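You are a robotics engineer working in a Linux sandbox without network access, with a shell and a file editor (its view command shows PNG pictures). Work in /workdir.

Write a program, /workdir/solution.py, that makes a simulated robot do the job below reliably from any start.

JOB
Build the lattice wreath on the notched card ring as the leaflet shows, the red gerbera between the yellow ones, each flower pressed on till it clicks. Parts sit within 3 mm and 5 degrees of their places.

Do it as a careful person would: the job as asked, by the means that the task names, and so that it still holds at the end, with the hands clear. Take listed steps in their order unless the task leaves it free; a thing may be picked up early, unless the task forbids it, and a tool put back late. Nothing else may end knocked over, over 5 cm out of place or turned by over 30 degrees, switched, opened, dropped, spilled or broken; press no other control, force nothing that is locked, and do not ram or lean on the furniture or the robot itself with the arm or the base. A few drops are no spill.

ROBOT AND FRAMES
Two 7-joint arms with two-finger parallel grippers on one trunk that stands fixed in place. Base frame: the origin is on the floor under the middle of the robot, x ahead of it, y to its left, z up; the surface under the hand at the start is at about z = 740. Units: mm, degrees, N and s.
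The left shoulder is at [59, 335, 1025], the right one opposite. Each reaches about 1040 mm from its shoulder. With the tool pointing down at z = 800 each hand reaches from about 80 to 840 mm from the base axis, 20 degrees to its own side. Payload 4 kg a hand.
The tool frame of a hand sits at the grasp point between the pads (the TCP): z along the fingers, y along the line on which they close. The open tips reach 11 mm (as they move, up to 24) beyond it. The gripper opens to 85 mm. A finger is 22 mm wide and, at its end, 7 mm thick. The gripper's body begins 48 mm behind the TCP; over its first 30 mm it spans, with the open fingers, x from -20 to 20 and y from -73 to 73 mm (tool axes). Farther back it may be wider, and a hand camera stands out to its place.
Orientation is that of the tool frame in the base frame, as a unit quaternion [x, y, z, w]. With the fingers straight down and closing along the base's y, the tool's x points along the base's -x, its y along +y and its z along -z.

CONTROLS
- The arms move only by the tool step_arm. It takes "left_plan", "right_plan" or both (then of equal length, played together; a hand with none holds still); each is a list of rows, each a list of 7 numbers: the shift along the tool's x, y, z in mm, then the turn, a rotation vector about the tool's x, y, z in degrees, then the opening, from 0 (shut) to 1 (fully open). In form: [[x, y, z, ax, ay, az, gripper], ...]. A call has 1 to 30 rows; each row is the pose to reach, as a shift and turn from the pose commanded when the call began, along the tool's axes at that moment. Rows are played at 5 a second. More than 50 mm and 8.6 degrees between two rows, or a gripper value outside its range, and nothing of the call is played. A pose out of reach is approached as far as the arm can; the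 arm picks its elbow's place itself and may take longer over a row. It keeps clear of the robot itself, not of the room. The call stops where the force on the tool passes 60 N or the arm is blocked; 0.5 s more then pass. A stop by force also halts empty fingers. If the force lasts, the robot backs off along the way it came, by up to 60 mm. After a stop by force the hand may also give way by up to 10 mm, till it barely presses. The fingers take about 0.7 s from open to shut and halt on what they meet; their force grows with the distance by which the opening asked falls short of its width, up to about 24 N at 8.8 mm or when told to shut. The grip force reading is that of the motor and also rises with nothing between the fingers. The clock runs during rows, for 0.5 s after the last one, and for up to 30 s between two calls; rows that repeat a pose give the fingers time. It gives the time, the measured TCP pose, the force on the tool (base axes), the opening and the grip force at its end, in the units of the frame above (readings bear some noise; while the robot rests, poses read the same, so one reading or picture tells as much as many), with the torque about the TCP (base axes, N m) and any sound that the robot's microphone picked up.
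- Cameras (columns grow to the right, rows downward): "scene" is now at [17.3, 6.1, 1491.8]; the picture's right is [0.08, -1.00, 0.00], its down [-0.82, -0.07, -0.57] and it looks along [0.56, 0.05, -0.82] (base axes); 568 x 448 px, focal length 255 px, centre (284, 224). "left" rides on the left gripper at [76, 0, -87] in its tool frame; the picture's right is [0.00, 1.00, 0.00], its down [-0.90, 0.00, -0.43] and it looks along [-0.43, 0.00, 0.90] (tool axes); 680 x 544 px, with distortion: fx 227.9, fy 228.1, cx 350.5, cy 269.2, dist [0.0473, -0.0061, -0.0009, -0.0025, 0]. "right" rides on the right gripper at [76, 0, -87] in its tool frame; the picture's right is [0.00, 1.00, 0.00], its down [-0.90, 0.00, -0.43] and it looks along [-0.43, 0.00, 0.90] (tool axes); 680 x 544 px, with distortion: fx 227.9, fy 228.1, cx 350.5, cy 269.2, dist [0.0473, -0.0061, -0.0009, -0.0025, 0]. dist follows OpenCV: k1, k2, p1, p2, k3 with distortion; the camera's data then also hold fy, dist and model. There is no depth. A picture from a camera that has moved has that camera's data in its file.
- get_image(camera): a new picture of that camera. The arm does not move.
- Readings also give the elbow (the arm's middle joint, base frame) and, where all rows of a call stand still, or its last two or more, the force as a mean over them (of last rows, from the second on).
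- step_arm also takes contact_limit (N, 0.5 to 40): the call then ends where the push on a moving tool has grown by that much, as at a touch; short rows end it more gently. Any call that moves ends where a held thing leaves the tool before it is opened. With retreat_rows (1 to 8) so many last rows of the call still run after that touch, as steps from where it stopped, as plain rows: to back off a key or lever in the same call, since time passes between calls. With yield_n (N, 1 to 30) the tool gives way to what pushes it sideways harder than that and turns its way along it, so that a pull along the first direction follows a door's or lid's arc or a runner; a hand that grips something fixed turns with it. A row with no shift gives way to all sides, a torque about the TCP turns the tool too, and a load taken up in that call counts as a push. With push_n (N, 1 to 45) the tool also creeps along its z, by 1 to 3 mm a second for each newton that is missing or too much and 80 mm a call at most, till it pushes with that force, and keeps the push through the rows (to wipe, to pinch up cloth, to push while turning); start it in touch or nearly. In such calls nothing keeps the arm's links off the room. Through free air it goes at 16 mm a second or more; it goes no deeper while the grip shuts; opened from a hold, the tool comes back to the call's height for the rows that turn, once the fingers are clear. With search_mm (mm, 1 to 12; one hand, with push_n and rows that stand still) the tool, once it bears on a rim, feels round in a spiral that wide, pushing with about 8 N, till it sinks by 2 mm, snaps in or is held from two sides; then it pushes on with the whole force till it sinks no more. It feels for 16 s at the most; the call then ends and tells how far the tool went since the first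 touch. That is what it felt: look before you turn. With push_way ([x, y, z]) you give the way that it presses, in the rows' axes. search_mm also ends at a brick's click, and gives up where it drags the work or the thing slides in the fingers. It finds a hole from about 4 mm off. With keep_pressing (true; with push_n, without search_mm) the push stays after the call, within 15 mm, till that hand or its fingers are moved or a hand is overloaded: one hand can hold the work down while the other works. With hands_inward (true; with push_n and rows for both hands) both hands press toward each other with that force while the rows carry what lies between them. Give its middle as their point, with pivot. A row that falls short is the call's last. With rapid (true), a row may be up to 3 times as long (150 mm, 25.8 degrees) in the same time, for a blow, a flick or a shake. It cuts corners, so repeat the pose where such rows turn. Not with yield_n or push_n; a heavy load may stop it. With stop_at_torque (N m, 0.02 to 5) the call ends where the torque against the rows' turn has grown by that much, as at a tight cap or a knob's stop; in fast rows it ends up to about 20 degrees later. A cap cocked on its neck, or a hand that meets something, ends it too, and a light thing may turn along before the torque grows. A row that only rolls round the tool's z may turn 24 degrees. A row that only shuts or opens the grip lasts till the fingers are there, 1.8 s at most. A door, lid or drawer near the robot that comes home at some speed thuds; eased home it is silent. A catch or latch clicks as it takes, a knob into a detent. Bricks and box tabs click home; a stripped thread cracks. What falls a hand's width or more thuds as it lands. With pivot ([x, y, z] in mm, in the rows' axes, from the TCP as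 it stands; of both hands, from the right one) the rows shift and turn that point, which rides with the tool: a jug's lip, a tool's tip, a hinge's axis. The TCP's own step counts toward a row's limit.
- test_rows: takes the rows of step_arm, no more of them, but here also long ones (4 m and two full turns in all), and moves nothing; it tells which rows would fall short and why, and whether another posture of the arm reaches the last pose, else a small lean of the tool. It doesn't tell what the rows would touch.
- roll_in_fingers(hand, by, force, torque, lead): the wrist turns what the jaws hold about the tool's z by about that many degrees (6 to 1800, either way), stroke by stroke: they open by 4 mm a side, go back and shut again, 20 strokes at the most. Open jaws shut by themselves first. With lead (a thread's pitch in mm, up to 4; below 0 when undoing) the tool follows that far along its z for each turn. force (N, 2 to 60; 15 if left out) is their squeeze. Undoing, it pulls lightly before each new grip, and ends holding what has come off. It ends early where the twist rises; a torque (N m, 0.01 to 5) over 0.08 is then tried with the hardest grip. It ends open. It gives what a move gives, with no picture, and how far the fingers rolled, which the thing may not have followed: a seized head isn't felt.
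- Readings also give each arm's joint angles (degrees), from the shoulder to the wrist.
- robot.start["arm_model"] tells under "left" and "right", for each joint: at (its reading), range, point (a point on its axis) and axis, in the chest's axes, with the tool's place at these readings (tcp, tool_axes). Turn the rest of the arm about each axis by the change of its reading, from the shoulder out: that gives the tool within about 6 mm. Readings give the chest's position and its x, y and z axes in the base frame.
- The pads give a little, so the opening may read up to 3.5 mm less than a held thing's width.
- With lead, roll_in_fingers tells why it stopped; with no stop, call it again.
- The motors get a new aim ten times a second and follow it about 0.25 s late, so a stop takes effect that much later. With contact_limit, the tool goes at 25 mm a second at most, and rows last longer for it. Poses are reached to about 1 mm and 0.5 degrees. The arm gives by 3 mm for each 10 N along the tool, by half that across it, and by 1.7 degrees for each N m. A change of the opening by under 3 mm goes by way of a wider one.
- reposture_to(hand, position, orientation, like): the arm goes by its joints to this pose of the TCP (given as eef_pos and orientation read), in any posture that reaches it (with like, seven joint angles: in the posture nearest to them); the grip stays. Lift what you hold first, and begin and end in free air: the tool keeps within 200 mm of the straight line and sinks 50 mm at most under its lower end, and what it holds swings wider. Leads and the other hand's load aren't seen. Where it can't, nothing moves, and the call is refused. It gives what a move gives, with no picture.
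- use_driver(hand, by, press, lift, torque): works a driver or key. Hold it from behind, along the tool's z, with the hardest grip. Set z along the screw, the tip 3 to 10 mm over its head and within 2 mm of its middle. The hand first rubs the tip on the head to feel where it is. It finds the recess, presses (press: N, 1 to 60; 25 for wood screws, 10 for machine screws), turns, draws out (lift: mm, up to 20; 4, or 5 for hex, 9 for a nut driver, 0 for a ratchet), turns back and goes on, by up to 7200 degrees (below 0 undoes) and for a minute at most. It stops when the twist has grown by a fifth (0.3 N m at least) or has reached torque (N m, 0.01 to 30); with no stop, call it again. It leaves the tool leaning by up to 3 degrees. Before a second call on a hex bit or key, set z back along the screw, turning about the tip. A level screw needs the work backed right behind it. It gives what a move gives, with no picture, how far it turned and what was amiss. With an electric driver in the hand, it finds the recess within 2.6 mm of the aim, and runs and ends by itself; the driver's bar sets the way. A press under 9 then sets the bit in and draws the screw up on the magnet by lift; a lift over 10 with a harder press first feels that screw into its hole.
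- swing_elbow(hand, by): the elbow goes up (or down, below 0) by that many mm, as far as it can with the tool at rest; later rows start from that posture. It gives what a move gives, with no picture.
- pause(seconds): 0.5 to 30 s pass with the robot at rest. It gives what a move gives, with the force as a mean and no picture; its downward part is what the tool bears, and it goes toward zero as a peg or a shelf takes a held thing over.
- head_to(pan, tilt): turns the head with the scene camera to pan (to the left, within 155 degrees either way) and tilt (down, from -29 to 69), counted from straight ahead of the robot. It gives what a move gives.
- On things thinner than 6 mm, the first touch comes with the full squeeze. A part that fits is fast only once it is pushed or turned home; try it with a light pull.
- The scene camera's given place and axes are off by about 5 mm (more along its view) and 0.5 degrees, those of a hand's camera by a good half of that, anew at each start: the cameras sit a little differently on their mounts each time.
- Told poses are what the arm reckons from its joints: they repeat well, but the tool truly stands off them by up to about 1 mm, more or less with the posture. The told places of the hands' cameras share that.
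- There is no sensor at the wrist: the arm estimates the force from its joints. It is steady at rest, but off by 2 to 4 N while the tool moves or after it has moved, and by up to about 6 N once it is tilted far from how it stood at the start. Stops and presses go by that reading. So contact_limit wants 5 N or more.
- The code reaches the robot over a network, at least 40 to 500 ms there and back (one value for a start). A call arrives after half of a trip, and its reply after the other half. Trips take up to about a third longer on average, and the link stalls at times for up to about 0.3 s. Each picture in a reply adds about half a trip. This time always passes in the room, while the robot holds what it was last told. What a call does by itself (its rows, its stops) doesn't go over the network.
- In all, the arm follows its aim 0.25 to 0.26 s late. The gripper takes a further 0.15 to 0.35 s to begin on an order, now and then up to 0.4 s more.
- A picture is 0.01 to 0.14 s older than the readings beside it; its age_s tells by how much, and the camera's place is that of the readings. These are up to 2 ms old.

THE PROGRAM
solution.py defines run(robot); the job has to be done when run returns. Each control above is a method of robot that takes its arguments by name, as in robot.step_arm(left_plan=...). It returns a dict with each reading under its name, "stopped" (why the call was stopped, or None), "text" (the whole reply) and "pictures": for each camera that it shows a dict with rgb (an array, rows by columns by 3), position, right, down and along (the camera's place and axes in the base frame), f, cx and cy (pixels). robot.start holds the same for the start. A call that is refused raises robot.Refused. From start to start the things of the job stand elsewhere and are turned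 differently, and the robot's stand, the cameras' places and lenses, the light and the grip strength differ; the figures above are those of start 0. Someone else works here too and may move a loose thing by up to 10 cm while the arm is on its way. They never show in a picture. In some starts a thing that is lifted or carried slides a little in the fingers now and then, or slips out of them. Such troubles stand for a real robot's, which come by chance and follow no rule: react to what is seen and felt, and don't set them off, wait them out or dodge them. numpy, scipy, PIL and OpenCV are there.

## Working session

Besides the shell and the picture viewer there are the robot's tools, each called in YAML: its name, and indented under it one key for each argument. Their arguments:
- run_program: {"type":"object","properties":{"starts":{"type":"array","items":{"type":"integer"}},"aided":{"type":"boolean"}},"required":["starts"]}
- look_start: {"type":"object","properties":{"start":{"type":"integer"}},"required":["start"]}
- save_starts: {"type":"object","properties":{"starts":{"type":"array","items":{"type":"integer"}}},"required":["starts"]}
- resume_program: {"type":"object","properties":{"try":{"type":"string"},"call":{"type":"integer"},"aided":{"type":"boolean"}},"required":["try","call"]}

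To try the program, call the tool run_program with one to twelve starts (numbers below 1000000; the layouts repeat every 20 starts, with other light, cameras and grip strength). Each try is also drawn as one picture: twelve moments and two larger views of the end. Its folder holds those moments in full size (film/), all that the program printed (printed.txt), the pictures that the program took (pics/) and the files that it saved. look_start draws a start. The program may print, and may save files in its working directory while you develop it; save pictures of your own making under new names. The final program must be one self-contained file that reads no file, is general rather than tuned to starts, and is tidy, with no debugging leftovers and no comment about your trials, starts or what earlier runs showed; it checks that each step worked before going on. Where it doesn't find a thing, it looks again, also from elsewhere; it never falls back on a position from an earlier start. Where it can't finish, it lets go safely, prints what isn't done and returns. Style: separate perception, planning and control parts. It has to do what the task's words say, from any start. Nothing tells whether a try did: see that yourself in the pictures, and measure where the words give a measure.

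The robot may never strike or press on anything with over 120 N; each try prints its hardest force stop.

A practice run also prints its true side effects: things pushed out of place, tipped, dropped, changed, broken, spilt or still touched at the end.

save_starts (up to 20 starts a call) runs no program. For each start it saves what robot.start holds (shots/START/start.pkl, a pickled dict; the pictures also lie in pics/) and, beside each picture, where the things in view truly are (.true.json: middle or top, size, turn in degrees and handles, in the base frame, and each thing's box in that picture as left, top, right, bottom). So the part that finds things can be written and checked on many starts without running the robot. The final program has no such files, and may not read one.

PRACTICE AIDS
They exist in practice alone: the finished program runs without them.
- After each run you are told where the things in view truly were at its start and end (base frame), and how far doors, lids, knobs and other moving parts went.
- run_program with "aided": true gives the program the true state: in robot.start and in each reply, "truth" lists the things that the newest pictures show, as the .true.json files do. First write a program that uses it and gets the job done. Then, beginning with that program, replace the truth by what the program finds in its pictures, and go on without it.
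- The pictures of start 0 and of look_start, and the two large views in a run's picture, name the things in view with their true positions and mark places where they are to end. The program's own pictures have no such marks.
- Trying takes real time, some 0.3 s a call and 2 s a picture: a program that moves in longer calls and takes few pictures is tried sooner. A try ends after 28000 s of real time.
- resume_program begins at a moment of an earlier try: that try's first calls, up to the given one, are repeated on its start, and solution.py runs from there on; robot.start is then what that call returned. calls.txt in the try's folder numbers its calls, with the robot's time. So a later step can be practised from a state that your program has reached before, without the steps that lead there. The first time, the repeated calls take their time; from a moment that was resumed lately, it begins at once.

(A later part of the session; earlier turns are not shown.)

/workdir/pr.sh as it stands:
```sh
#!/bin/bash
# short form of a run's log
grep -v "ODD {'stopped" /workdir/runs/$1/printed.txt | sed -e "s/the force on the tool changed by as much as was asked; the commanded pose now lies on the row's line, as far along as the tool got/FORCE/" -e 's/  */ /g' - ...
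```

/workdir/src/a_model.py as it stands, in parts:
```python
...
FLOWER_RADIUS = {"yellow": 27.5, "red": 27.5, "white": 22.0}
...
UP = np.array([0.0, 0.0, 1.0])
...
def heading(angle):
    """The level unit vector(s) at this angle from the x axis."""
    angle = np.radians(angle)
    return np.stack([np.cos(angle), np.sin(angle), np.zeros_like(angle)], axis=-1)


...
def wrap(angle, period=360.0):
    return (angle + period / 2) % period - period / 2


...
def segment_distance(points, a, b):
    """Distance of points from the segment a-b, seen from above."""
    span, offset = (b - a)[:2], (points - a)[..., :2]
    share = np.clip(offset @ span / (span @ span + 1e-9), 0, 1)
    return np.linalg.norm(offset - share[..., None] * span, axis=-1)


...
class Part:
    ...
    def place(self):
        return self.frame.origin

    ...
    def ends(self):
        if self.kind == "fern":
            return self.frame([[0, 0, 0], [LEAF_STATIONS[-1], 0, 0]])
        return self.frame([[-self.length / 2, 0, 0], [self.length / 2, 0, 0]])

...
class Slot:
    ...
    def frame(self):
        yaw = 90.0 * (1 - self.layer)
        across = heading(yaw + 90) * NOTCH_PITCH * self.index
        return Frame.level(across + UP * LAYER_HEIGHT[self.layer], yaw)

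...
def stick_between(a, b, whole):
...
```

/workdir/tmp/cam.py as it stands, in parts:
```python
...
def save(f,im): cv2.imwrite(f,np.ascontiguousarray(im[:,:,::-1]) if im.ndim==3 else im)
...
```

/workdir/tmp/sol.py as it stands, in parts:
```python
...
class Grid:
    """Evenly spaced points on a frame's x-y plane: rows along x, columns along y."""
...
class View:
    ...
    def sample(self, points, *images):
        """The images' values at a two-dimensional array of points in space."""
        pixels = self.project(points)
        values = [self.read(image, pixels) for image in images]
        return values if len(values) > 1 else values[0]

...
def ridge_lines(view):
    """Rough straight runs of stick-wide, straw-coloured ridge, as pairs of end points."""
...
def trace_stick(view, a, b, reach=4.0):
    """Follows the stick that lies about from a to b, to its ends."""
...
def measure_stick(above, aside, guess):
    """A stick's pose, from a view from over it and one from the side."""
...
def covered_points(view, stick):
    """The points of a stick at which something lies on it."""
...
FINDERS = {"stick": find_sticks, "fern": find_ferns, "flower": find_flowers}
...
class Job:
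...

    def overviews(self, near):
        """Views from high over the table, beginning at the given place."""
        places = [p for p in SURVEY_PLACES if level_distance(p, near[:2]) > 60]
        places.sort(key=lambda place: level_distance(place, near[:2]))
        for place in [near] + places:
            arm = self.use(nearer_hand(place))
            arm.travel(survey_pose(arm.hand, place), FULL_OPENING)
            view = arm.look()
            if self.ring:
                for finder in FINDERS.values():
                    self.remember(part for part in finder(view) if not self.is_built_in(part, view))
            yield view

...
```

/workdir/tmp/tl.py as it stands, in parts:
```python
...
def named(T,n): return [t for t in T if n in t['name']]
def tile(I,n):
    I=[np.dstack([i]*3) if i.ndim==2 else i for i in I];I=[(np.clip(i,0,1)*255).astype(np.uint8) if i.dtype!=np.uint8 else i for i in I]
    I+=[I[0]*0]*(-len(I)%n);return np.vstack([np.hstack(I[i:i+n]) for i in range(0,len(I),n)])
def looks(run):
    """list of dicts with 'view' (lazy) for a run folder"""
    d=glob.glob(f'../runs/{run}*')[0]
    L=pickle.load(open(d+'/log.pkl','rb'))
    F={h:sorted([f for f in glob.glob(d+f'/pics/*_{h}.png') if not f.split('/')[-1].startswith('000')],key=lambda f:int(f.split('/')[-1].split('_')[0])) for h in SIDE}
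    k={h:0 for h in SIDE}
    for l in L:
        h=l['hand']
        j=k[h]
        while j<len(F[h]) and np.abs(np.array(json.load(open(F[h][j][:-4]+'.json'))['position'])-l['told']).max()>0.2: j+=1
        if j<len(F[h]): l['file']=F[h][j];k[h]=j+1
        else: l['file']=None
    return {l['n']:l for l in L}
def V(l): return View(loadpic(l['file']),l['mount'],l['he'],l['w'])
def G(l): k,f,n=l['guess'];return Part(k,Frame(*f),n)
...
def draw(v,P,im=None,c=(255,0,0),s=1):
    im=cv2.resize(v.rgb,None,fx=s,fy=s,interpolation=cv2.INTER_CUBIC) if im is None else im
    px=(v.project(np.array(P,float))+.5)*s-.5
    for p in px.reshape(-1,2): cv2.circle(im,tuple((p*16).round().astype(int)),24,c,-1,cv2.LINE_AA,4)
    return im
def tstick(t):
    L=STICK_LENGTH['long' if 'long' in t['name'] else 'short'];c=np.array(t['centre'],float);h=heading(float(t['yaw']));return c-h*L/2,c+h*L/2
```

```bash
cd /workdir; for s in 0 9 12 14 2; do echo "=== $s"; ./pr.sh 010_start$s | grep -v swing | grep -B2 -A3 "closed to" | cut -c1-170; done; grep -c swing runs/010*/printed.txt; ./pr.sh 010_start9 | grep swing | head -8
```

```text
=== 0
 #92 seen right short [ 635.6 -183.33 745. ] yaw -69.0 tilt 0.2 L 224.8 true-est [-0.6 0.33 -2. ] yaw 111.0 tilt 0
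 #113 seen left fern [ 643.63 -133.42 751.68] yaw -168.8 tilt 9.0 L 0.0 true-est [-0.89 0.52 0.15] yaw -169.0 tilt 7
Trouble with a short stick: the fingers closed to 0 mm, not 16
 #124 seen right short [ 369.81 -291.74 757.18] yaw 1.1 tilt 0.1 L 226.4 true-est [-0.81 0.74 -0.18] yaw 1.0 tilt 0
 #128 picked short in hand [-19.45 -0. 19.35] w 6.8 off aim [ 0.15 -0.06 -0.31] yaw 1.1 tilt 0.1 tw 186 q7 -2.6 true-est [-1.55 -0.25 0.36] yaw 1.0 tilt 0
 #131 lower short in hand [-19.98 0. 19.35] w 6.8 off aim [ 0.11 -0.08 -0. ] yaw 89.6 tilt 0.2 tw 134 q7 32.9 true-est [-0.3 -0.56 -0.49] yaw 90.0 tilt 0
=== 9
#267 t=451.8 done a fern; ring [378.9 36.04] 5.83 true-est [ 0.1 -0.04 0. ] yaw -85.0 tilt 0
 #274 seen left fern [667.58 132.38 740. ] yaw -106.8 tilt 1.5 L 0.0 true-est [-0.22 1.02 -1.72] yaw -107.0 tilt 0
Trouble with a fern: the fingers closed to 0 mm, not 16
 #284 seen left fern [647.51 188.15 740. ] yaw -110.8 tilt 1.5 L 0.0 true-est [-0.09 1.21 -1.72] yaw -111.0 tilt 0
 #289 picked fern in hand [-0.73 0.11 25.9 ] w 15.8 off aim [-0.13 0.28 -0.01] yaw -110.2 tilt 1.5 tw 83 q7 100.2 true-est [-0.51 0.17 -1.5 ] yaw -111.0 tilt 0
 #292 lower fern in hand [-0.82 0.1 25.84] w 15.8 off aim [ 0.35 -0.12 0.04] yaw -100.4 tilt 0.3 tw 132 q7 53.9 true-est [-0.56 -0.39 -1.73] yaw -100.0 tilt 1
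=== 12
 #316 seen right fern [ 760.72 -379.32 740. ] yaw 162.5 tilt 1.5 L 0.0 true-est [ 0.73 -0.7 0.72] yaw 163.0 tilt 0
 #322 seen right fern [ 760.91 -379.47 740. ] yaw 162.5 tilt 1.5 L 0.0 true-est [ 0.54 -0.54 0.72] yaw 163.0 tilt 0
Trouble with a fern: the fingers closed to 0 mm, not 16
 #332 seen right fern [ 710.44 -401.64 740. ] yaw 176.0 tilt 0.0 L 0.0 true-est [ 0.94 -0.6 -0.5 ] yaw 176.0 tilt 0
 #338 seen right fern [ 710.64 -401.57 740. ] yaw 176.0 tilt 0.0 L 0.0 true-est [ 0.75 -0.67 -0.5 ] yaw 176.0 tilt 0
 #343 picked fern in hand [ 0.3 -0.01 26.18] w 16.0 off aim [ 0.05 -0.2 0.6 ] yaw 165.2 tilt 0.1 tw 178 q7 0.7 true-est [-1.03 -9.03 0.3 ] yaw 176.0 tilt 0
=== 14
#274 t=424.9 done a short stick; ring [382.72 143.2 ] 0.77 true-est [0.28 0.8 0. ] yaw -89.0 tilt 0
 #278 seen right short [ 344.24 -377.47 745.93] yaw 18.5 tilt 0.3 L 224.5 true-est [-0.24 0.47 -2.93] yaw -161.0 tilt 0
Trouble with a short stick: the fingers closed to 0 mm, not 7
 #288 seen right short [ 332.02 -433.19 745.38] yaw 18.5 tilt 0.0 L 225.1 true-est [-0.02 0.19 -2.38] yaw -161.0 tilt 0
 #292 picked short in hand [-20.28 0. 19.2 ] w 6.8 off aim [ 0.25 0.11 -0.02] yaw 18.5 tilt 0.0 tw 144 q7 66.0 true-est [-0.07 0.15 -1.38] yaw -162.0 tilt 0
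 #295 lower short in hand [-20.24 0. 19.2 ] w 6.8 off aim [ 0.29 -0.28 0.11] yaw -179.3 tilt 0.1 tw 61 q7 112.6 true-est [ 0.2 0.16 -1.64] yaw 1.0 tilt 0
--
#390 t=607.7 done a fern; ring [383.22 141.98] 0.75 true-est [-0.22 1.02 0. ] yaw -89.0 tilt 0
 #398 seen right fern [665.76 254.75 740. ] yaw 88.0 tilt 1.5 L 0.0 true-est [-0.38 0.91 -1.72] yaw 87.0 tilt 0
Trouble with a fern: the fingers closed to 0 mm, not 16
 #410 seen left fern [705.87 272.1 740. ] yaw 107.3 tilt 1.5 L 0.0 true-est [-1.12 0.62 -1.72] yaw 107.0 tilt 0
 #412 stopped in row 5 (left hand): FORCE None [([706.2, 272.6, 771.5], 32.0)]
Trouble with a fern: something is under the fingers
=== 2
#236 t=352.1 done the plait; ring [494.56 97.93] -0.68 true-est [0.44 1.07 0. ] yaw -91.0 tilt 0
 #242 seen left fern [743.13 -97.42 740. ] yaw -160.2 tilt 1.5 L 0.0 true-est [ 1.51 0.08 -1.72] yaw -160.0 tilt 0
Trouble with a fern: the fingers closed to 0 mm, not 16
 #255 seen left fern [732.33 -17.56 740. ] yaw 109.8 tilt 0.0 L 0.0 true-est [ 1.38 -0.2 -0.5 ] yaw 110.0 tilt 0
 #260 picked fern in hand [ 1.34 0.01 26.08] w 16.0 off aim [ 0.12 0.35 -0.11] yaw 109.0 tilt 0.2 tw 317 q7 -123.8 true-est [ 0.88 -0.66 0.2 ] yaw 109.0 tilt 0
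 #264 lower fern in hand [ 1.19 0.05 25.98] w 16.0 off aim [-0.44 0.06 -0.46] yaw -106.3 tilt 0.3 tw 104 q7 43.1 true-est [ 0.83 -0.83 -0.66] yaw -107.0 tilt 0
runs/010_start0/printed.txt:7
runs/010_start12/printed.txt:2
runs/010_start14/printed.txt:8
runs/010_start2/printed.txt:1
runs/010_start3/printed.txt:4
runs/010_start5/printed.txt:5
runs/010_start8/printed.txt:5
runs/010_start9/printed.txt:7
 #6 swing {'hand': 'left', 'by': 150} [32.0, 30.3, -11.3, 97.6, 7.2, 53.0, 131.6] 42
 #17 swing {'hand': 'left', 'by': 150} [48.8, 35.7, 13.9, 102.8, -12.4, 42.7, -35.7] 228
 #25 swing {'hand': 'right', 'by': 150} [37.2, 43.9, -18.4, 96.9, 19.5, 42.2, 118.8] 45
 #36 swing {'hand': 'right', 'by': 150} [62.5, 36.0, 19.0, 92.1, -14.1, 54.2, -104.7] 297
 #71 swing {'hand': 'right', 'by': 150} [32.9, 28.9, -23.4, 113.1, 16.9, 41.3, 27.7] 136
 #210 swing {'hand': 'right', 'by': 150} [-46.7, 12.3, -22.5, 104.6, 5.4, 64.1, 112.1] 63
 #384 swing {'hand': 'right', 'by': 150} [52.9, 41.4, -19.7, 93.5, 17.6, 48.1, 69.9] 96
```

```bash
cd /workdir/tmp; cat > t7.py <<'E'
# overviews of a run: what the finders give
from tl import *
run=sys.argv[1];fam=sys.argv[2];lo,hi=int(sys.argv[3]),int(sys.argv[4]);L=looks(run);I=[]
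for n,l in L.items():
    if lo<=n<=hi and l['where'][-1]=='overviews':
        v=V(l);P=FINDERS[fam](v);im=v.rgb.copy()
        print(n,l['hand'],l['aim'][0],[(p.kind,p.place[:2].round().tolist(),round(p.frame.yaw),round(p.length)) for p in P])
        for p in P:
            im=draw(v,np.linspace(*p.ends,12) if p.family!='flower' else p.frame(heading(np.arange(0,360,30.))*FLOWER_RADIUS[p.kind]+UP*18),im)
        cv2.putText(im,str(n),(5,25),0,.8,(255,0,0),2);I.append(im)
save('o.png',tile(I[:6],3 if len(I)>4 else 2))
E
../pr.sh 010_start5 | grep "done" | tail -1; python3 -c "
from tl import *
L=looks('010_start5');print([(n,l['where'][-1][:4]) for n,l in L.items()][:70])"
```

```text
#157 t=230.6 done a long stick; ring [428.01 17.78] -1.67 true-est [0.99 0.22 0. ] yaw -92.0 tilt 0
[(7, 'set_'), (11, 'set_'), (13, 'set_'), (15, 'set_'), (17, 'set_'), (20, 'set_'), (23, 'set_'), (27, 'set_'), (29, 'set_'), (31, 'set_'), (33, 'set_'), (35, 'set_'), (37, 'over'), (39, 'insp'), (41, 'insp'), (43, 'insp'), (45, 'insp'), (51, 'watc'), (57, 'watc'), (59, 'insp'), (61, 'insp'), (67, 'watc'), (73, 'watc'), (75, 'insp'), (77, 'insp'), (83, 'watc'), (89, 'watc'), (91, 'insp'), (93, 'insp'), (95, 'insp'), (97, 'insp'), (103, 'watc'), (109, 'watc'), (111, 'insp'), (113, 'insp'), (119, 'watc'), (125, 'watc'), (127, 'insp'), (129, 'insp'), (135, 'watc'), (141, 'watc'), (143, 'insp'), (145, 'insp'), (151, 'watc'), (157, 'watc'), (159, 'over'), (161, 'insp'), (163, 'insp'), (165, 'over'), (167, 'insp'), (169, 'insp'), (171, 'over'), (173, 'insp'), (175, 'insp'), (177, 'over'), (179, 'insp'), (181, 'insp'), (183, 'over'), (185, 'insp'), (187, 'insp'), (189, 'over'), (191, 'insp'), (193, 'insp'), (195, 'over'), (197, 'over'), (199, 'over'), (201, 'over'), (204, 'over'), (206, 'over'), (208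, 'over')]
```

```bash
cd /workdir/tmp; ../pr.sh 010_start5 | grep "seen r" | cut -c1-150; python3 t7.py 010_start5 stick 189 204
```

```text
 #41 seen right short [ 421.4 -172.1 756.36] yaw -6.3 tilt 2.5 L 223.7 true-est [ -2.4 -163.9 0.64] yaw -8.0 tilt 0
 #45 seen right long [ 436.18 -201.89 757.06] yaw -7.5 tilt 0.1 L 264.9 true-est [ 0.82 -1.11 -0.06] yaw -8.0 tilt 0
 #61 seen right long [ 432.38 -228.51 758.4 ] yaw -7.5 tilt 0.0 L 263.6 true-est [ 0.62 -0.49 -1.4 ] yaw -8.0 tilt 0
 #77 seen right long [ 428.9 -255.24 759.32] yaw -7.4 tilt 0.1 L 263.1 true-est [ 1.1 0.24 -2.32] yaw -8.0 tilt 0
 #93 seen right stick [ 467.36 -175.5 755.52] yaw -7.7 tilt 2.6 L 207.0 true-est [-26.36 0.5 1.48] yaw -8.0 tilt 0
 #97 seen right short [ 418.44 -335.76 758.38] yaw -7.5 tilt 0.2 L 225.7 true-est [ 0.56 -0.24 -1.38] yaw -8.0 tilt 0
 #113 seen right short [ 414.74 -362.16 758.77] yaw -7.4 tilt 0.3 L 225.8 true-est [ 1.26 0.16 -1.77] yaw -8.0 tilt 0
 #129 seen right long [ 425.54 -281.96 758.23] yaw -7.4 tilt 0.2 L 264.1 true-est [ 0.46 -0.04 -1.23] yaw -8.0 tilt 0
 #145 seen right long [ 422.47 -308.21 757.93] yaw -7.1 tilt 0.7 L 264.1 true-est [ 0.53 -0.79 -0.93] yaw -8.0 tilt 0
 #163 seen right stick [ 459.38 -173.06 755.39] yaw -7.3 tilt 2.7 L 189.3 true-est [-19.38 -0.94 1.61] yaw -7.0 tilt 0
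 #169 seen right stick [ 456.13 -172.47 755.03] yaw -7.3 tilt 2.4 L 180.2 true-est [-16.13 -1.53 1.97] yaw -7.0 tilt 0
 #175 seen right stick [ 425.94 -169.17 751.32] yaw -7.0 tilt 0.3 L 239.2 true-est [14.06 -4.83 5.68] yaw -7.0 tilt 0
 #181 seen right stick [ 429.48 -169.49 750.6 ] yaw -7.1 tilt 0.1 L 247.3 true-est [10.52 -4.51 6.4 ] yaw -7.0 tilt 0
 #187 seen right short [ 647.56 -355.14 748.51] yaw -80.6 tilt 0.2 L 226.1 true-est [ 1.44 -0.86 -1.51] yaw 99.0 tilt 0
 #193 seen right short [ 382.59 -484.81 747.64] yaw 38.7 tilt 1.6 L 225.8 true-est [ 1.41 -0.19 -1.64] yaw 39.0 tilt 2
 #215 seen right stick [ 463.05 -173.6 755.19] yaw -7.4 tilt 2.4 L 194.9 true-est [-23.05 -0.4 1.81] yaw -7.0 tilt 0
 #221 seen right stick [ 430.57 -169.81 751.58] yaw -7.2 tilt 0.1 L 248.9 true-est [ 9.43 -4.19 5.42] yaw -7.0 tilt 0
 #227 seen right stick [ 457.99 -172.89 751.14] yaw -7.3 tilt 0.3 L 194.8 true-est [-17.99 -1.11 5.86] yaw -7.0 tilt 0
 #233 seen right stick [ 429.07 -169.44 750.73] yaw -7.2 tilt 0.1 L 243.7 true-est [10.93 -4.56 6.27] yaw -7.0 tilt 0
 #258 seen right stick [ 432.99 -169.54 750.73] yaw -7.2 tilt 0.0 L 207.4 true-est [ 7.01 -4.46 6.27] yaw -7.0 tilt 0
 #264 seen right stick [ 460.06 -173.1 755.69] yaw -7.3 tilt 3.0 L 191.0 true-est [-20.06 -0.9 1.31] yaw -7.0 tilt 0
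 #270 seen right stick [ 429.86 -169.8 751.33] yaw -7.0 tilt 0.5 L 247.9 true-est [10.14 -4.2 5.67] yaw -7.0 tilt 0
 #276 seen right stick [ 456.16 -172.69 750.72] yaw -7.4 tilt 0.3 L 192.7 true-est [-16.16 -1.31 6.28] yaw -7.0 tilt 0
 #300 seen right stick [ 455.55 -172.64 751. ] yaw -7.4 tilt 0.3 L 191.0 true-est [-15.55 -1.36 6. ] yaw -7.0 tilt 0
 #306 seen right stick [ 458.4 -173.03 751.57] yaw -7.3 tilt 0.2 L 197.9 true-est [-18.4 -0.97 5.43] yaw -7.0 tilt 0
 #312 seen right stick [ 453.75 -172.26 750.86] yaw -7.3 tilt 0.1 L 185.6 true-est [-13.75 -1.74 6.14] yaw -7.0 tilt 0
 #319 seen right stick [ 452.83 -172.25 751.28] yaw -7.2 tilt 0.1 L 182.9 true-est [-12.83 -1.75 5.72] yaw -7.0 tilt 0
 #341 seen right stick [ 464.19 -173.99 751.34] yaw -7.3 tilt 0.2 L 206.4 true-est [-24.19 -0.01 5.66] yaw -7.0 tilt 0
 #347 seen right stick [ 461.55 -173.49 750.74] yaw -7.3 tilt 0.2 L 201.0 true-est [-21.55 -0.51 6.26] yaw -7.0 tilt 0
 #353 seen right stick [ 412.5 -167.03 750.18] yaw -7.2 tilt 0.1 L 210.8 true-est [27.5 -6.97 6.82] yaw -7.0 tilt 0
 #359 seen right stick [ 452.78 -172.02 750.24] yaw -7.2 tilt 0.0 L 184.1 true-est [-12.78 -1.98 6.76] yaw -7.0 tilt 0
 #370 seen right stick [ 437.25 -173.94 757.67] yaw -7.1 tilt 0.3 L 260.4 true-est [ 2.75 -0.06 -0.67] yaw -7.0 tilt 0
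 #394 seen right stick [ 455.99 -172.54 750.09] yaw -7.2 tilt 0.1 L 190.5 true-est [-15.99 -1.46 6.91] yaw -7.0 tilt 0
 #400 seen right stick [ 465.22 -174.13 751.72] yaw -7.4 tilt 0.4 L 212.5 true-est [-25.22 0.13 5.28] yaw -7.0 tilt 0
 #406 seen right stick [ 463.24 -173.44 754.52] yaw -7.4 tilt 2.5 L 199.2 true-est [-23.24 -0.56 2.48] yaw -7.0 tilt 0
 #412 seen right stick [ 463.79 -173.77 756.08] yaw -7.4 tilt 2.7 L 199.0 true-est [-23.79 -0.23 0.92] yaw -7.0 tilt 0
 #422 seen right stick [ 438.19 -174.19 758.64] yaw -7.1 tilt 0.2 L 260.9 true-est [ 1.81 0.19 -1.64] yaw -7.0 tilt 0
 #446 seen right stick [ 429.91 -169.91 752.3 ] yaw -7.0 tilt 0.4 L 247.0 true-est [10.09 -4.09 4.7 ] yaw -7.0 tilt 0
 #452 seen right short [ 452.12 -172.24 750.23] yaw -7.3 tilt 0.2 L 223.1 true-est [ 52.88 188.24 -2.23] yaw 88.0 tilt 0
 #476 seen right stick [ 459.15 -173.09 754.9 ] yaw -7.4 tilt 2.5 L 191.0 true-est [-19.15 -0.91 2.1 ] yaw -7.0 tilt 0
 #482 seen right stick [ 468.25 -174.42 755.4 ] yaw -7.4 tilt 2.3 L 206.9 true-est [-28.25 0.42 1.6 ] yaw -7.0 tilt 0
 #488 seen right stick [ 429.09 -169.5 751.02] yaw -7.1 tilt 0.3 L 244.9 true-est [10.91 -4.5 5.98] yaw -7.0 tilt 0
 #494 seen right stick [ 428.69 -169.53 751.05] yaw -7.0 tilt 0.5 L 246.2 true-est [11.31 -4.47 5.95] yaw -7.0 tilt 0
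189 right [ 469.96 -286.23  990.09] [('long', [438.0, -173.0], -7, 271), ('stick', [643.0, -338.0], -81, 192), ('stick', [401.0, -469.0], 38, 174)]
195 right [ 469.98 -286.1   989.91] [('stick', [429.0, -169.0], -7, 249), ('stick', [644.0, -338.0], -81, 192), ('stick', [401.0, -470.0], 38, 177)]
197 right [ 640.11 -366.13  989.79] [('stick', [444.0, -171.0], -8, 250), ('short', [647.0, -354.0], -81, 225)]
199 right [400.06 -36.13 990.06] [('long', [390.0, 34.0], 88, 253), ('short', [427.0, 18.0], -2, 238), ('short', [427.0, 17.0], -92, 229), ('long', [466.0, 32.0], 88, 254), ('stick', [351.0, 20.0], -92, 251), ('long', [503.0, 16.0], 88, 254), ('stick', [427.0, -21.0], -1, 284), ('stick', [419.0, -178.0], -8, 229)]
201 right [ 470.08 -556.23  990.22] [('short', [384.0, -484.0], 39, 223), ('stick', [655.0, -402.0], -81, 129)]
204 left [559.32  65.87 990.7 ] [('stick', [389.0, 20.0], 88, 285), ('long', [427.0, 19.0], -92, 266), ('stick', [503.0, 17.0], -92, 248), ('stick', [423.0, -19.0], -1, 284), ('long', [465.0, 14.0], 88, 273), ('long', [350.0, 23.0], -92, 258), ('short', [425.0, 19.0], -2, 238)]
```

View /workdir/tmp/o.png

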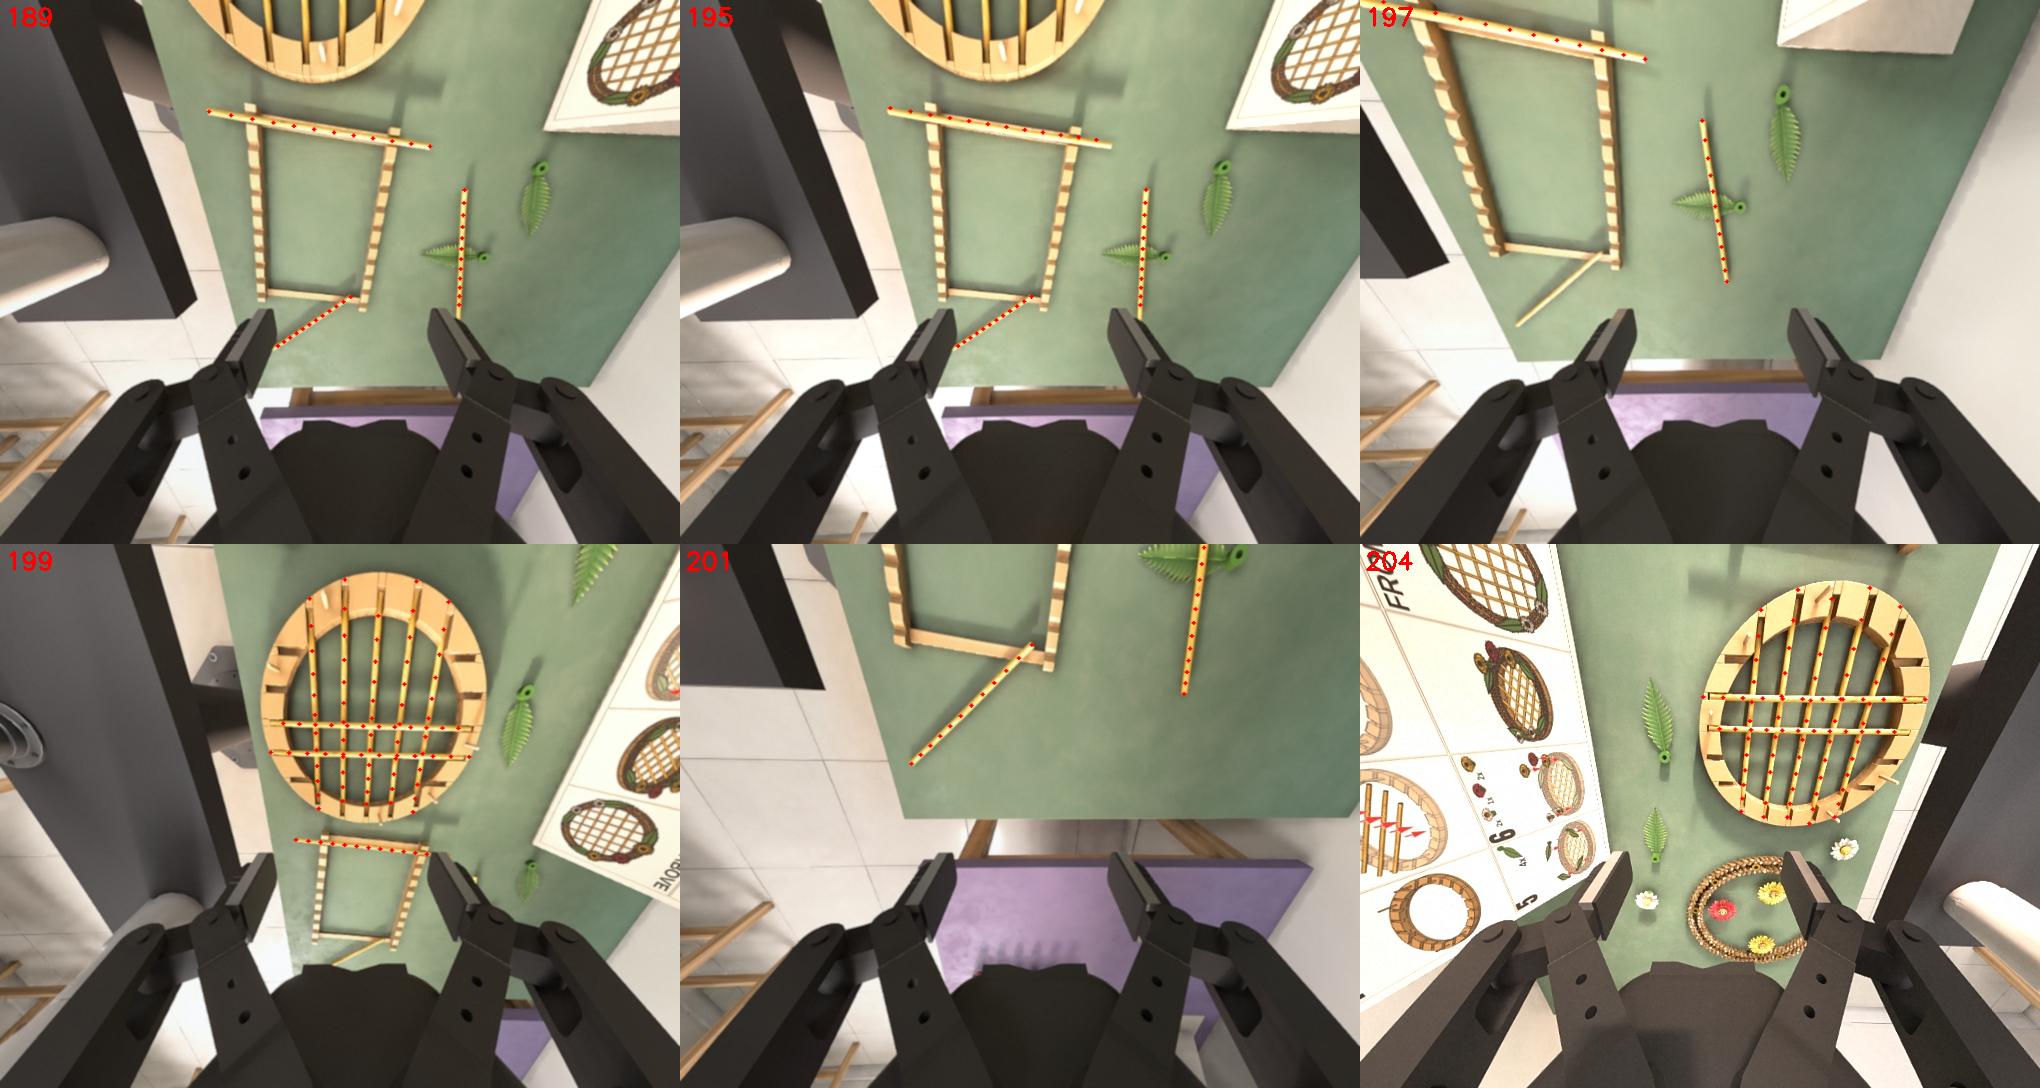

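```bash
cd /workdir/tmp; cat > t8.py <<'E'
# strips along the true stick nearest to the guess, for run:call pairs
from tl import *
I=[]
for a in sys.argv[1:]:
    run,n=a.split(':');l=looks(run)[int(n)];v=V(l);g=G(l)
    t=min(named(l['truth'],'stick'),key=lambda t:np.linalg.norm(np.array(t['centre'])-g.place))
    s=stick_between(*tstick(t),True);gr=Grid(s.frame,150,14,3)
    rgb,st,w,r=v.sample(gr.points,v.rgb,v.straw,v.warm,v.rich)
    print(a,g.kind,g.place,round(g.length),t['centre'],t['name'],v.table_colour)
    I+=[rgb.transpose(1,0,2),st.T/1.3,(w*2.5).T,(r*2).T]
save('o.png',tile(I,2))
E
python3 t8.py 010_start5:39 010_start5:41 010_start5:173 010_start5:175 010_start3:39 010_start3:41 2>&1 | tail; ../pr.sh 010_start14 | grep -v swing | grep -B1 -A1 "long stick: it" | cut -c1-150 | head -30
```

```text
010_start5:39 long [ 438.87 -175.13  750.  ] 271 [441.0, -176.0, 757.0] long lattice stick [147.02 158.63 124.86]
010_start5:41 long [ 438.87 -175.13  750.  ] 271 [441.0, -176.0, 757.0] long lattice stick [164.97 176.69 139.41]
010_start5:173 stick [ 427.29 -168.03  750.  ] 245 [440.0, -174.0, 757.0] long lattice stick [151.   163.14 129.14]
010_start5:175 stick [ 427.29 -168.03  750.  ] 245 [440.0, -174.0, 757.0] long lattice stick [165.01 177.75 141.26]
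Traceback (most recent call last):
  File "/workdir/tmp/t8.py", line 5, in <module>
    run,n=a.split(':');l=looks(run)[int(n)];v=V(l);g=G(l)
                         ~~~~~~~~~~^^^^^^^^
KeyError: 39
#54 t=95.9 done a long stick; ring [382.48 144.56] 0.68 true-est [-0.48 1.44 0. ] yaw -89.0 tilt 0
Trouble with a long stick: it isn't where it was seen
 #64 seen right long [376.98 -40.24 757.71] yaw 3.7 tilt 0.1 L 264.2 true-est [-0.98 1.24 -0.71] yaw 4.0 tilt 0
--
#143 t=227.6 done a short stick; ring [382.49 145.2 ] 0.56 true-est [-0.49 0.8 0. ] yaw -89.0 tilt 0
Trouble with a long stick: it isn't where it was seen
Trouble with a long stick: it isn't where it was seen
Trouble with a long stick: it isn't where it was seen
 #165 seen right long [ 385.12 -178.35 758.61] yaw 3.5 tilt 0.2 L 263.8 true-est [-0.12 0.35 -1.61] yaw 3.0 tilt 0
--
#177 t=279.7 done a long stick; ring [382.96 144.42] 0.60 true-est [0.04 0.58 0. ] yaw -89.0 tilt 0
Trouble with a long stick: it isn't where it was seen
Trouble with a long stick: it isn't where it was seen
Trouble with a long stick: it isn't where it was seen
Trouble with a long stick: it isn't where it was seen
Trouble with a long stick: it isn't where it was seen
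Trouble with a long stick: it isn't where it was seen
Trouble with a long stick: it isn't where it was seen
 #221 ODD {'right hand out of reach, approached as far as the arm can': 'row 1'}
--
#236 t=370.1 done a long stick; ring [382.55 143.08] 0.71 true-est [0.45 0.92 0. ] yaw -89.0 tilt 0
Trouble with a long stick: it isn't where it was seen
 #246 seen right long [ 382.18 -125.58 758.68] yaw 3.4 tilt 0.2 L 263.7 true-est [-0.18 0.58 -1.68] yaw 3.0 tilt 0
```

```bash
cd /workdir/tmp; python3 t8.py 010_start5:39 010_start5:41 010_start5:173 010_start5:175 010_start5:45 010_start14:64 >/dev/null; cat t3.py
```

```text
from tl import *
for run in sys.argv[1:]:
  L=looks(run);ns=list(L)
  for a,b in zip(ns,ns[1:]):
    if L[a]['where'][-1]==L[b]['where'][-1]=='inspect' and (L[a]['guess'][1][0]==L[b]['guess'][1][0]).all() and G(L[a]).family=='stick':
        p=measure_stick(V(L[b]),V(L[a]),G(L[b]))
        if not p: print(b,None,G(L[b]).place);continue
        t=min(named(L[b]['truth'],'stick'),key=lambda t:np.linalg.norm(t['centre']-p.place))
        print(b,p.kind,t['centre']-p.place,'L %.1f tilt %.1f yaw %.1f'%(p.length,p.frame.tilt,wrap(p.frame.yaw-t['yaw'],180)),len(covered_points(V(L[b]),p)))
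```

View /workdir/tmp/o.png

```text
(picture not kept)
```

```bash
cd /workdir/tmp; cat > t3.py <<'E'
# stick inspections vs truth; prints only the bad ones
from tl import *
from multiprocessing import Pool
def one(run):
  L=looks(run);ns=list(L);out=[];E=[]
  for a,b in zip(ns,ns[1:]):
    if L[a]['where'][-1]==L[b]['where'][-1]=='inspect' and (L[a]['guess'][1][0]==L[b]['guess'][1][0]).all() and G(L[a]).family=='stick' and L[a]['file'] and L[b]['file']:
        g=G(L[b]);p=measure_stick(V(L[b]),V(L[a]),g)
        T=named(L[b]['truth'] or [],'stick')
        if not T: continue
        t=min(T,key=lambda t:segment_distance((p or g).place,*tstick(t))+abs(wrap((p or g).frame.yaw-t['yaw'],180)))
        if not p: out.append(f"{b} None {g.kind} {g.place[:2].round()} off {segment_distance(g.place,*tstick(t)):.0f}");continue
        e=(t['centre']-p.place)@p.frame.axes;c=len(covered_points(V(L[b]),p));dy=wrap(p.frame.yaw-t['yaw'],180)
        if p.kind not in t['name'].split()[0] or abs(e[0])>3 or abs(e[1])>2 or abs(e[2])>3.5 or abs(dy)>1.2 or c>2: out.append(f"{b} {p.kind} {p.place[:2].round()} e {e.round(1)} L {p.length:.0f} tilt {p.frame.tilt:.1f}/{t['tilt']} cov {c}")
        else: E.append(e)
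  return run,len(E),np.mean(E,0),np.std(E,0),out
runs=[os.path.basename(d) for r in sys.argv[1:] for d in sorted(glob.glob(f'../runs/{r}' if '_' in r else f'../runs/{r}_*'))]
with Pool(8) as P:
  for r,n,m,s,out in P.map(one,runs):
    print(r,'good',n,m,s,'bad',len(out));[print('   ',o) for o in out[:int(os.environ.get('N',7))]]
E
sed -i "s|d=glob.glob(f'../runs/{run}\*')\[0\]|d=sorted(glob.glob(f'../runs/{run}*'),key=len)[0]|" tl.py; nproc; export OMP_NUM_THREADS=1; time python3 t3.py 010 009
```

```text
2
010_start0 good 10 [-0.64  0.26 -0.18] [0.26 0.65 0.72] bad 4
    92 short [ 636. -183.] e [-0.5 -0.4 -2. ] L 225 tilt 0.2/0 cov 27
    156 stick [ 367. -212.] e [-0.3  0.6  0.3] L 265 tilt 0.4/0 cov 0
    160 stick [ 368. -238.] e [-0.3  0.4 -0.8] L 264 tilt 0.3/0 cov 0
    164 stick [ 369. -266.] e [-1.   0.5 -0.6] L 264 tilt 0.2/0 cov 0
010_start12 good 10 [ 0.33  0.04 -1.44] [0.38 0.23 0.22] bad 0
010_start14 good 11 [-0.18  0.7  -1.74] [0.33 0.41 0.56] bad 13
    58 None long [ 380. -117.] off 3
    112 short [ 637. -140.] e [-0.9 -0.4 -0.8] L 226 tilt 0.0/0 cov 26
    147 None long [ 376. -126.] off 2
    153 None long [ 384. -153.] off 2
    159 None long [ 382. -125.] off 1
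    181 None long [ 382. -125.] off 1
    187 None long [ 384. -154.] off 3
010_start2 good 10 [-0.22  0.95 -1.4 ] [0.32 0.39 0.34] bad 0
010_start3 good 10 [ 0.38 -0.04 -1.83] [0.58 0.54 0.55] bad 1
    172 short [ 705. -378.] e [-0.3 -0.5 -1.3] L 227 tilt 0.2/0 cov 16
010_start5 good 9 [ 0.85 -0.15 -1.36] [0.25 0.7  0.59] bad 34
    41 short [ 421. -172.] e [19.9 -1.7  1.5] L 224 tilt 2.5/0 cov 0
    93 stick [ 467. -176.] e [-26.2  -3.    0.3] L 207 tilt 2.6/0 cov 0
    163 stick [ 459. -173.] e [-19.2  -3.4   0.7] L 189 tilt 2.7/0 cov 0
    169 stick [ 456. -172.] e [-15.9  -3.6   1.3] L 180 tilt 2.4/0 cov 0
    175 stick [ 426. -169.] e [14.5 -3.1  5.8] L 239 tilt 0.3/0 cov 0
    181 stick [ 429. -169.] e [11.  -3.2  6.4] L 247 tilt 0.1/0 cov 0
    215 stick [ 463. -174.] e [-22.9  -3.4   0.8] L 195 tilt 2.4/0 cov 0
010_start8 good 9 [-0.12  0.01 -2.04] [0.7  0.5  0.22] bad 26
    42 stick [ 427. -114.] e [ 0.4  0.3 -2.5] L 263 tilt 0.2/0 cov 0
    46 stick [ 427. -141.] e [ 0.6  0.2 -1.7] L 264 tilt 0.2/0 cov 0
    50 stick [ 428. -168.] e [ 0.3  0.2 -1.4] L 264 tilt 0.4/0 cov 0
    102 short [ 657. -226.] e [-0.2 -0.1 -1.1] L 226 tilt 1.1/1 cov 29
    130 short [ 657. -225.] e [ 0.5  0.5 -1.1] L 226 tilt 1.1/1 cov 29
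    158 stick [ 426. -113.] e [ 1.5  0.7 -1.7] L 262 tilt 0.2/0 cov 0
    162 stick [ 426. -139.] e [ 1.1  0.3 -1.7] L 262 tilt 0.4/0 cov 0
010_start9 good 10 [-0.23 -0.29 -0.39] [0.41 0.33 0.7 ] bad 1
    76 stick [ 369. -228.] e [-0.2 -0.4 -0.1] L 265 tilt 0.2/0 cov 0
009_start0 good 9 [-0.63  0.21 -0.53] [0.47 0.41 0.64] bad 2
    87 short [ 635. -183.] e [-0.4 -0.4 -0.9] L 227 tilt 0.1/0 cov 27
    105 short [ 635. -183.] e [ 0.3 -0.1 -3.6] L 224 tilt 0.1/0 cov 0
009_start19 good 10 [-0.94  0.03 -0.61] [0.49 0.6  0.33] bad 2
    105 stick [ 397. -451.] e [12.4  0.6 -0.5] L 200 tilt 0.1/0 cov 0
    173 stick [ 402. -477.] e [ 5.2  0.5 -0.9] L 213 tilt 0.0/0 cov 0
real	0m16.769s
user	0m24.224s
sys	0m3.401s
```

```bash
cd /workdir/tmp; cat > t9.py <<'E'
from tl import *
for run in ['010_start14','010_start5','010_start3','010_start0','010_start8','010_start2','010_start9','010_start12','009_start19']:
  L=looks(run);ns=list(L);o=[]
  for a,b in zip(ns,ns[1:]):
    if L[a]['where'][-1]==L[b]['where'][-1]=='inspect' and (L[a]['guess'][1][0]==L[b]['guess'][1][0]).all() and G(L[a]).family=='stick' and L[b]['file']:
        v=V(L[b]);t=trace_stick(v,*G(L[b]).ends,reach=11);o.append(t and round(t.yellowness,2))
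  print(run,v.table_colour,o[:22])
  l=next(l for l in L.values() if l['where'][-1]=='overviews');v=V(l)
  T=[trace_stick(v,a,b) for a,b in ridge_lines(v)];S=named(l['truth'],'stick')
  isk=lambda t:min(max(segment_distance(t.ends,*tstick(s))) for s in S)<14
  print('   overview sticks',sorted(round(t.yellowness,2) for t in T if t and isk(t)),'others',sorted((round(t.yellowness,2),round(np.linalg.norm(t.ends[0]-t.ends[1]))) for t in T if t and not isk(t)))
L=looks('010_start0');v=V(L[156]);L2=looks('010_start14');L3=looks('010_start8')
save('o.png',tile([v.rgb,V(L2[58]).rgb,V(L3[42]).rgb,V(L3[102]).rgb],2))
E
python3 t9.py
```

```text
010_start14 [152.04 175.21 145.43] [0.91, 0.53, 1.19, 1.11, 0.78, 1.66, 1.18, 0.67, 0.53, 0.66, 0.85, 0.46, 0.62, -0.02, 0.49, 0.56, 0.74, 0.19, 0.89, 0.68, 0.82, 1.93]
   overview sticks [1.38, 1.54, 1.64, 1.77, 1.79, 1.81, 1.83, 1.89] others [(0.27, 162)]
010_start5 [164.83 177.75 141.08] [1.19, 1.17, 1.3, 1.39, 1.24, 1.25, 1.21, 1.41, 1.56, 1.08, 1.03, 1.15, 1.15, 1.77, 1.52, 1.08, 1.12, 1.06, 1.1, 1.2, 1.07, 1.19]
   overview sticks [1.04, 1.05, 1.12, 1.13, 1.16, 1.17, 1.2, 1.23, 1.25, 1.95] others [(0.33, 185)]
010_start3 [199.03 224.38 185.9 ] [2.53, 2.58, 2.71, 2.24, 2.45, 2.57, 2.46, 2.45, 2.53, 2.51, 1.8]
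   overview sticks [1.77, 1.78, 1.78, 2.0, 2.01, 2.01, 2.01, 2.02, 2.04, 2.59] others []
010_start0 [137.89 150.94 121.15] [1.13, 1.26, 1.26, 1.81, 1.44, 2.03, 1.25, 1.42, 1.67, 1.26, 1.49, 1.61, 1.83, 1.75]
   overview sticks [1.29, 1.39, 1.46, 1.59, 1.62, 1.68, 1.73, 1.73, 1.75, 1.79] others [(0.17, 163)]
010_start8 [151.44 171.14 151.59] [1.91, 1.91, 1.92, 2.18, 2.16, 2.11, 1.93, 2.16, 1.89, 1.96, 2.15, 2.04, 2.16, 1.89, 1.99, 2.09, 2.09, 1.94, 2.03, 1.94, 1.94, 1.99]
   overview sticks [1.87, 1.96, 2.16, 2.23, 2.25, 2.31, 2.38, 2.44, 2.51] others [(0.5, 161), (1.58, 283)]
010_start2 [181.08 204.7  169.55] [1.98, 2.48, 2.15, 2.02, 2.31, 2.02, 2.03, 2.33, 2.22, 1.62]
   overview sticks [1.53, 1.84, 1.93, 2.05, 2.16, 2.2, 2.28, 2.39, 2.45, 2.49] others [(0.49, 160)]
010_start9 [149.02 167.84 133.49] [1.93, 2.01, 1.96, 1.84, 1.78, 1.9, 1.93, 2.24, 2.01, 1.75, 1.7]
   overview sticks [1.18, 1.31, 1.32, 1.51, 1.55, 1.62, 1.68, 1.75, 1.76, 1.79] others []
010_start12 [150.8  172.43 141.18] [2.34, 1.83, 2.1, 2.04, 1.76, 2.08, 1.81, 2.11, 1.54, 1.97]
   overview sticks [1.4, 1.49, 1.51, 1.55, 1.59, 1.64, 1.66, 1.68, 1.69, 1.69] others [(0.42, 166)]
009_start19 [ 98.89 116.63 101.66] [1.77, 1.77, 1.75, 1.71, 1.63, 1.69, 1.73, 1.73, 1.78, 1.58, 1.63, 1.59]
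   overview sticks [1.01, 1.38, 1.41, 1.45, 1.48, 1.5, 1.52, 1.56] others [(-0.83, 130), (-0.66, 172), (1.05, 303), (1.14, 331)]
```

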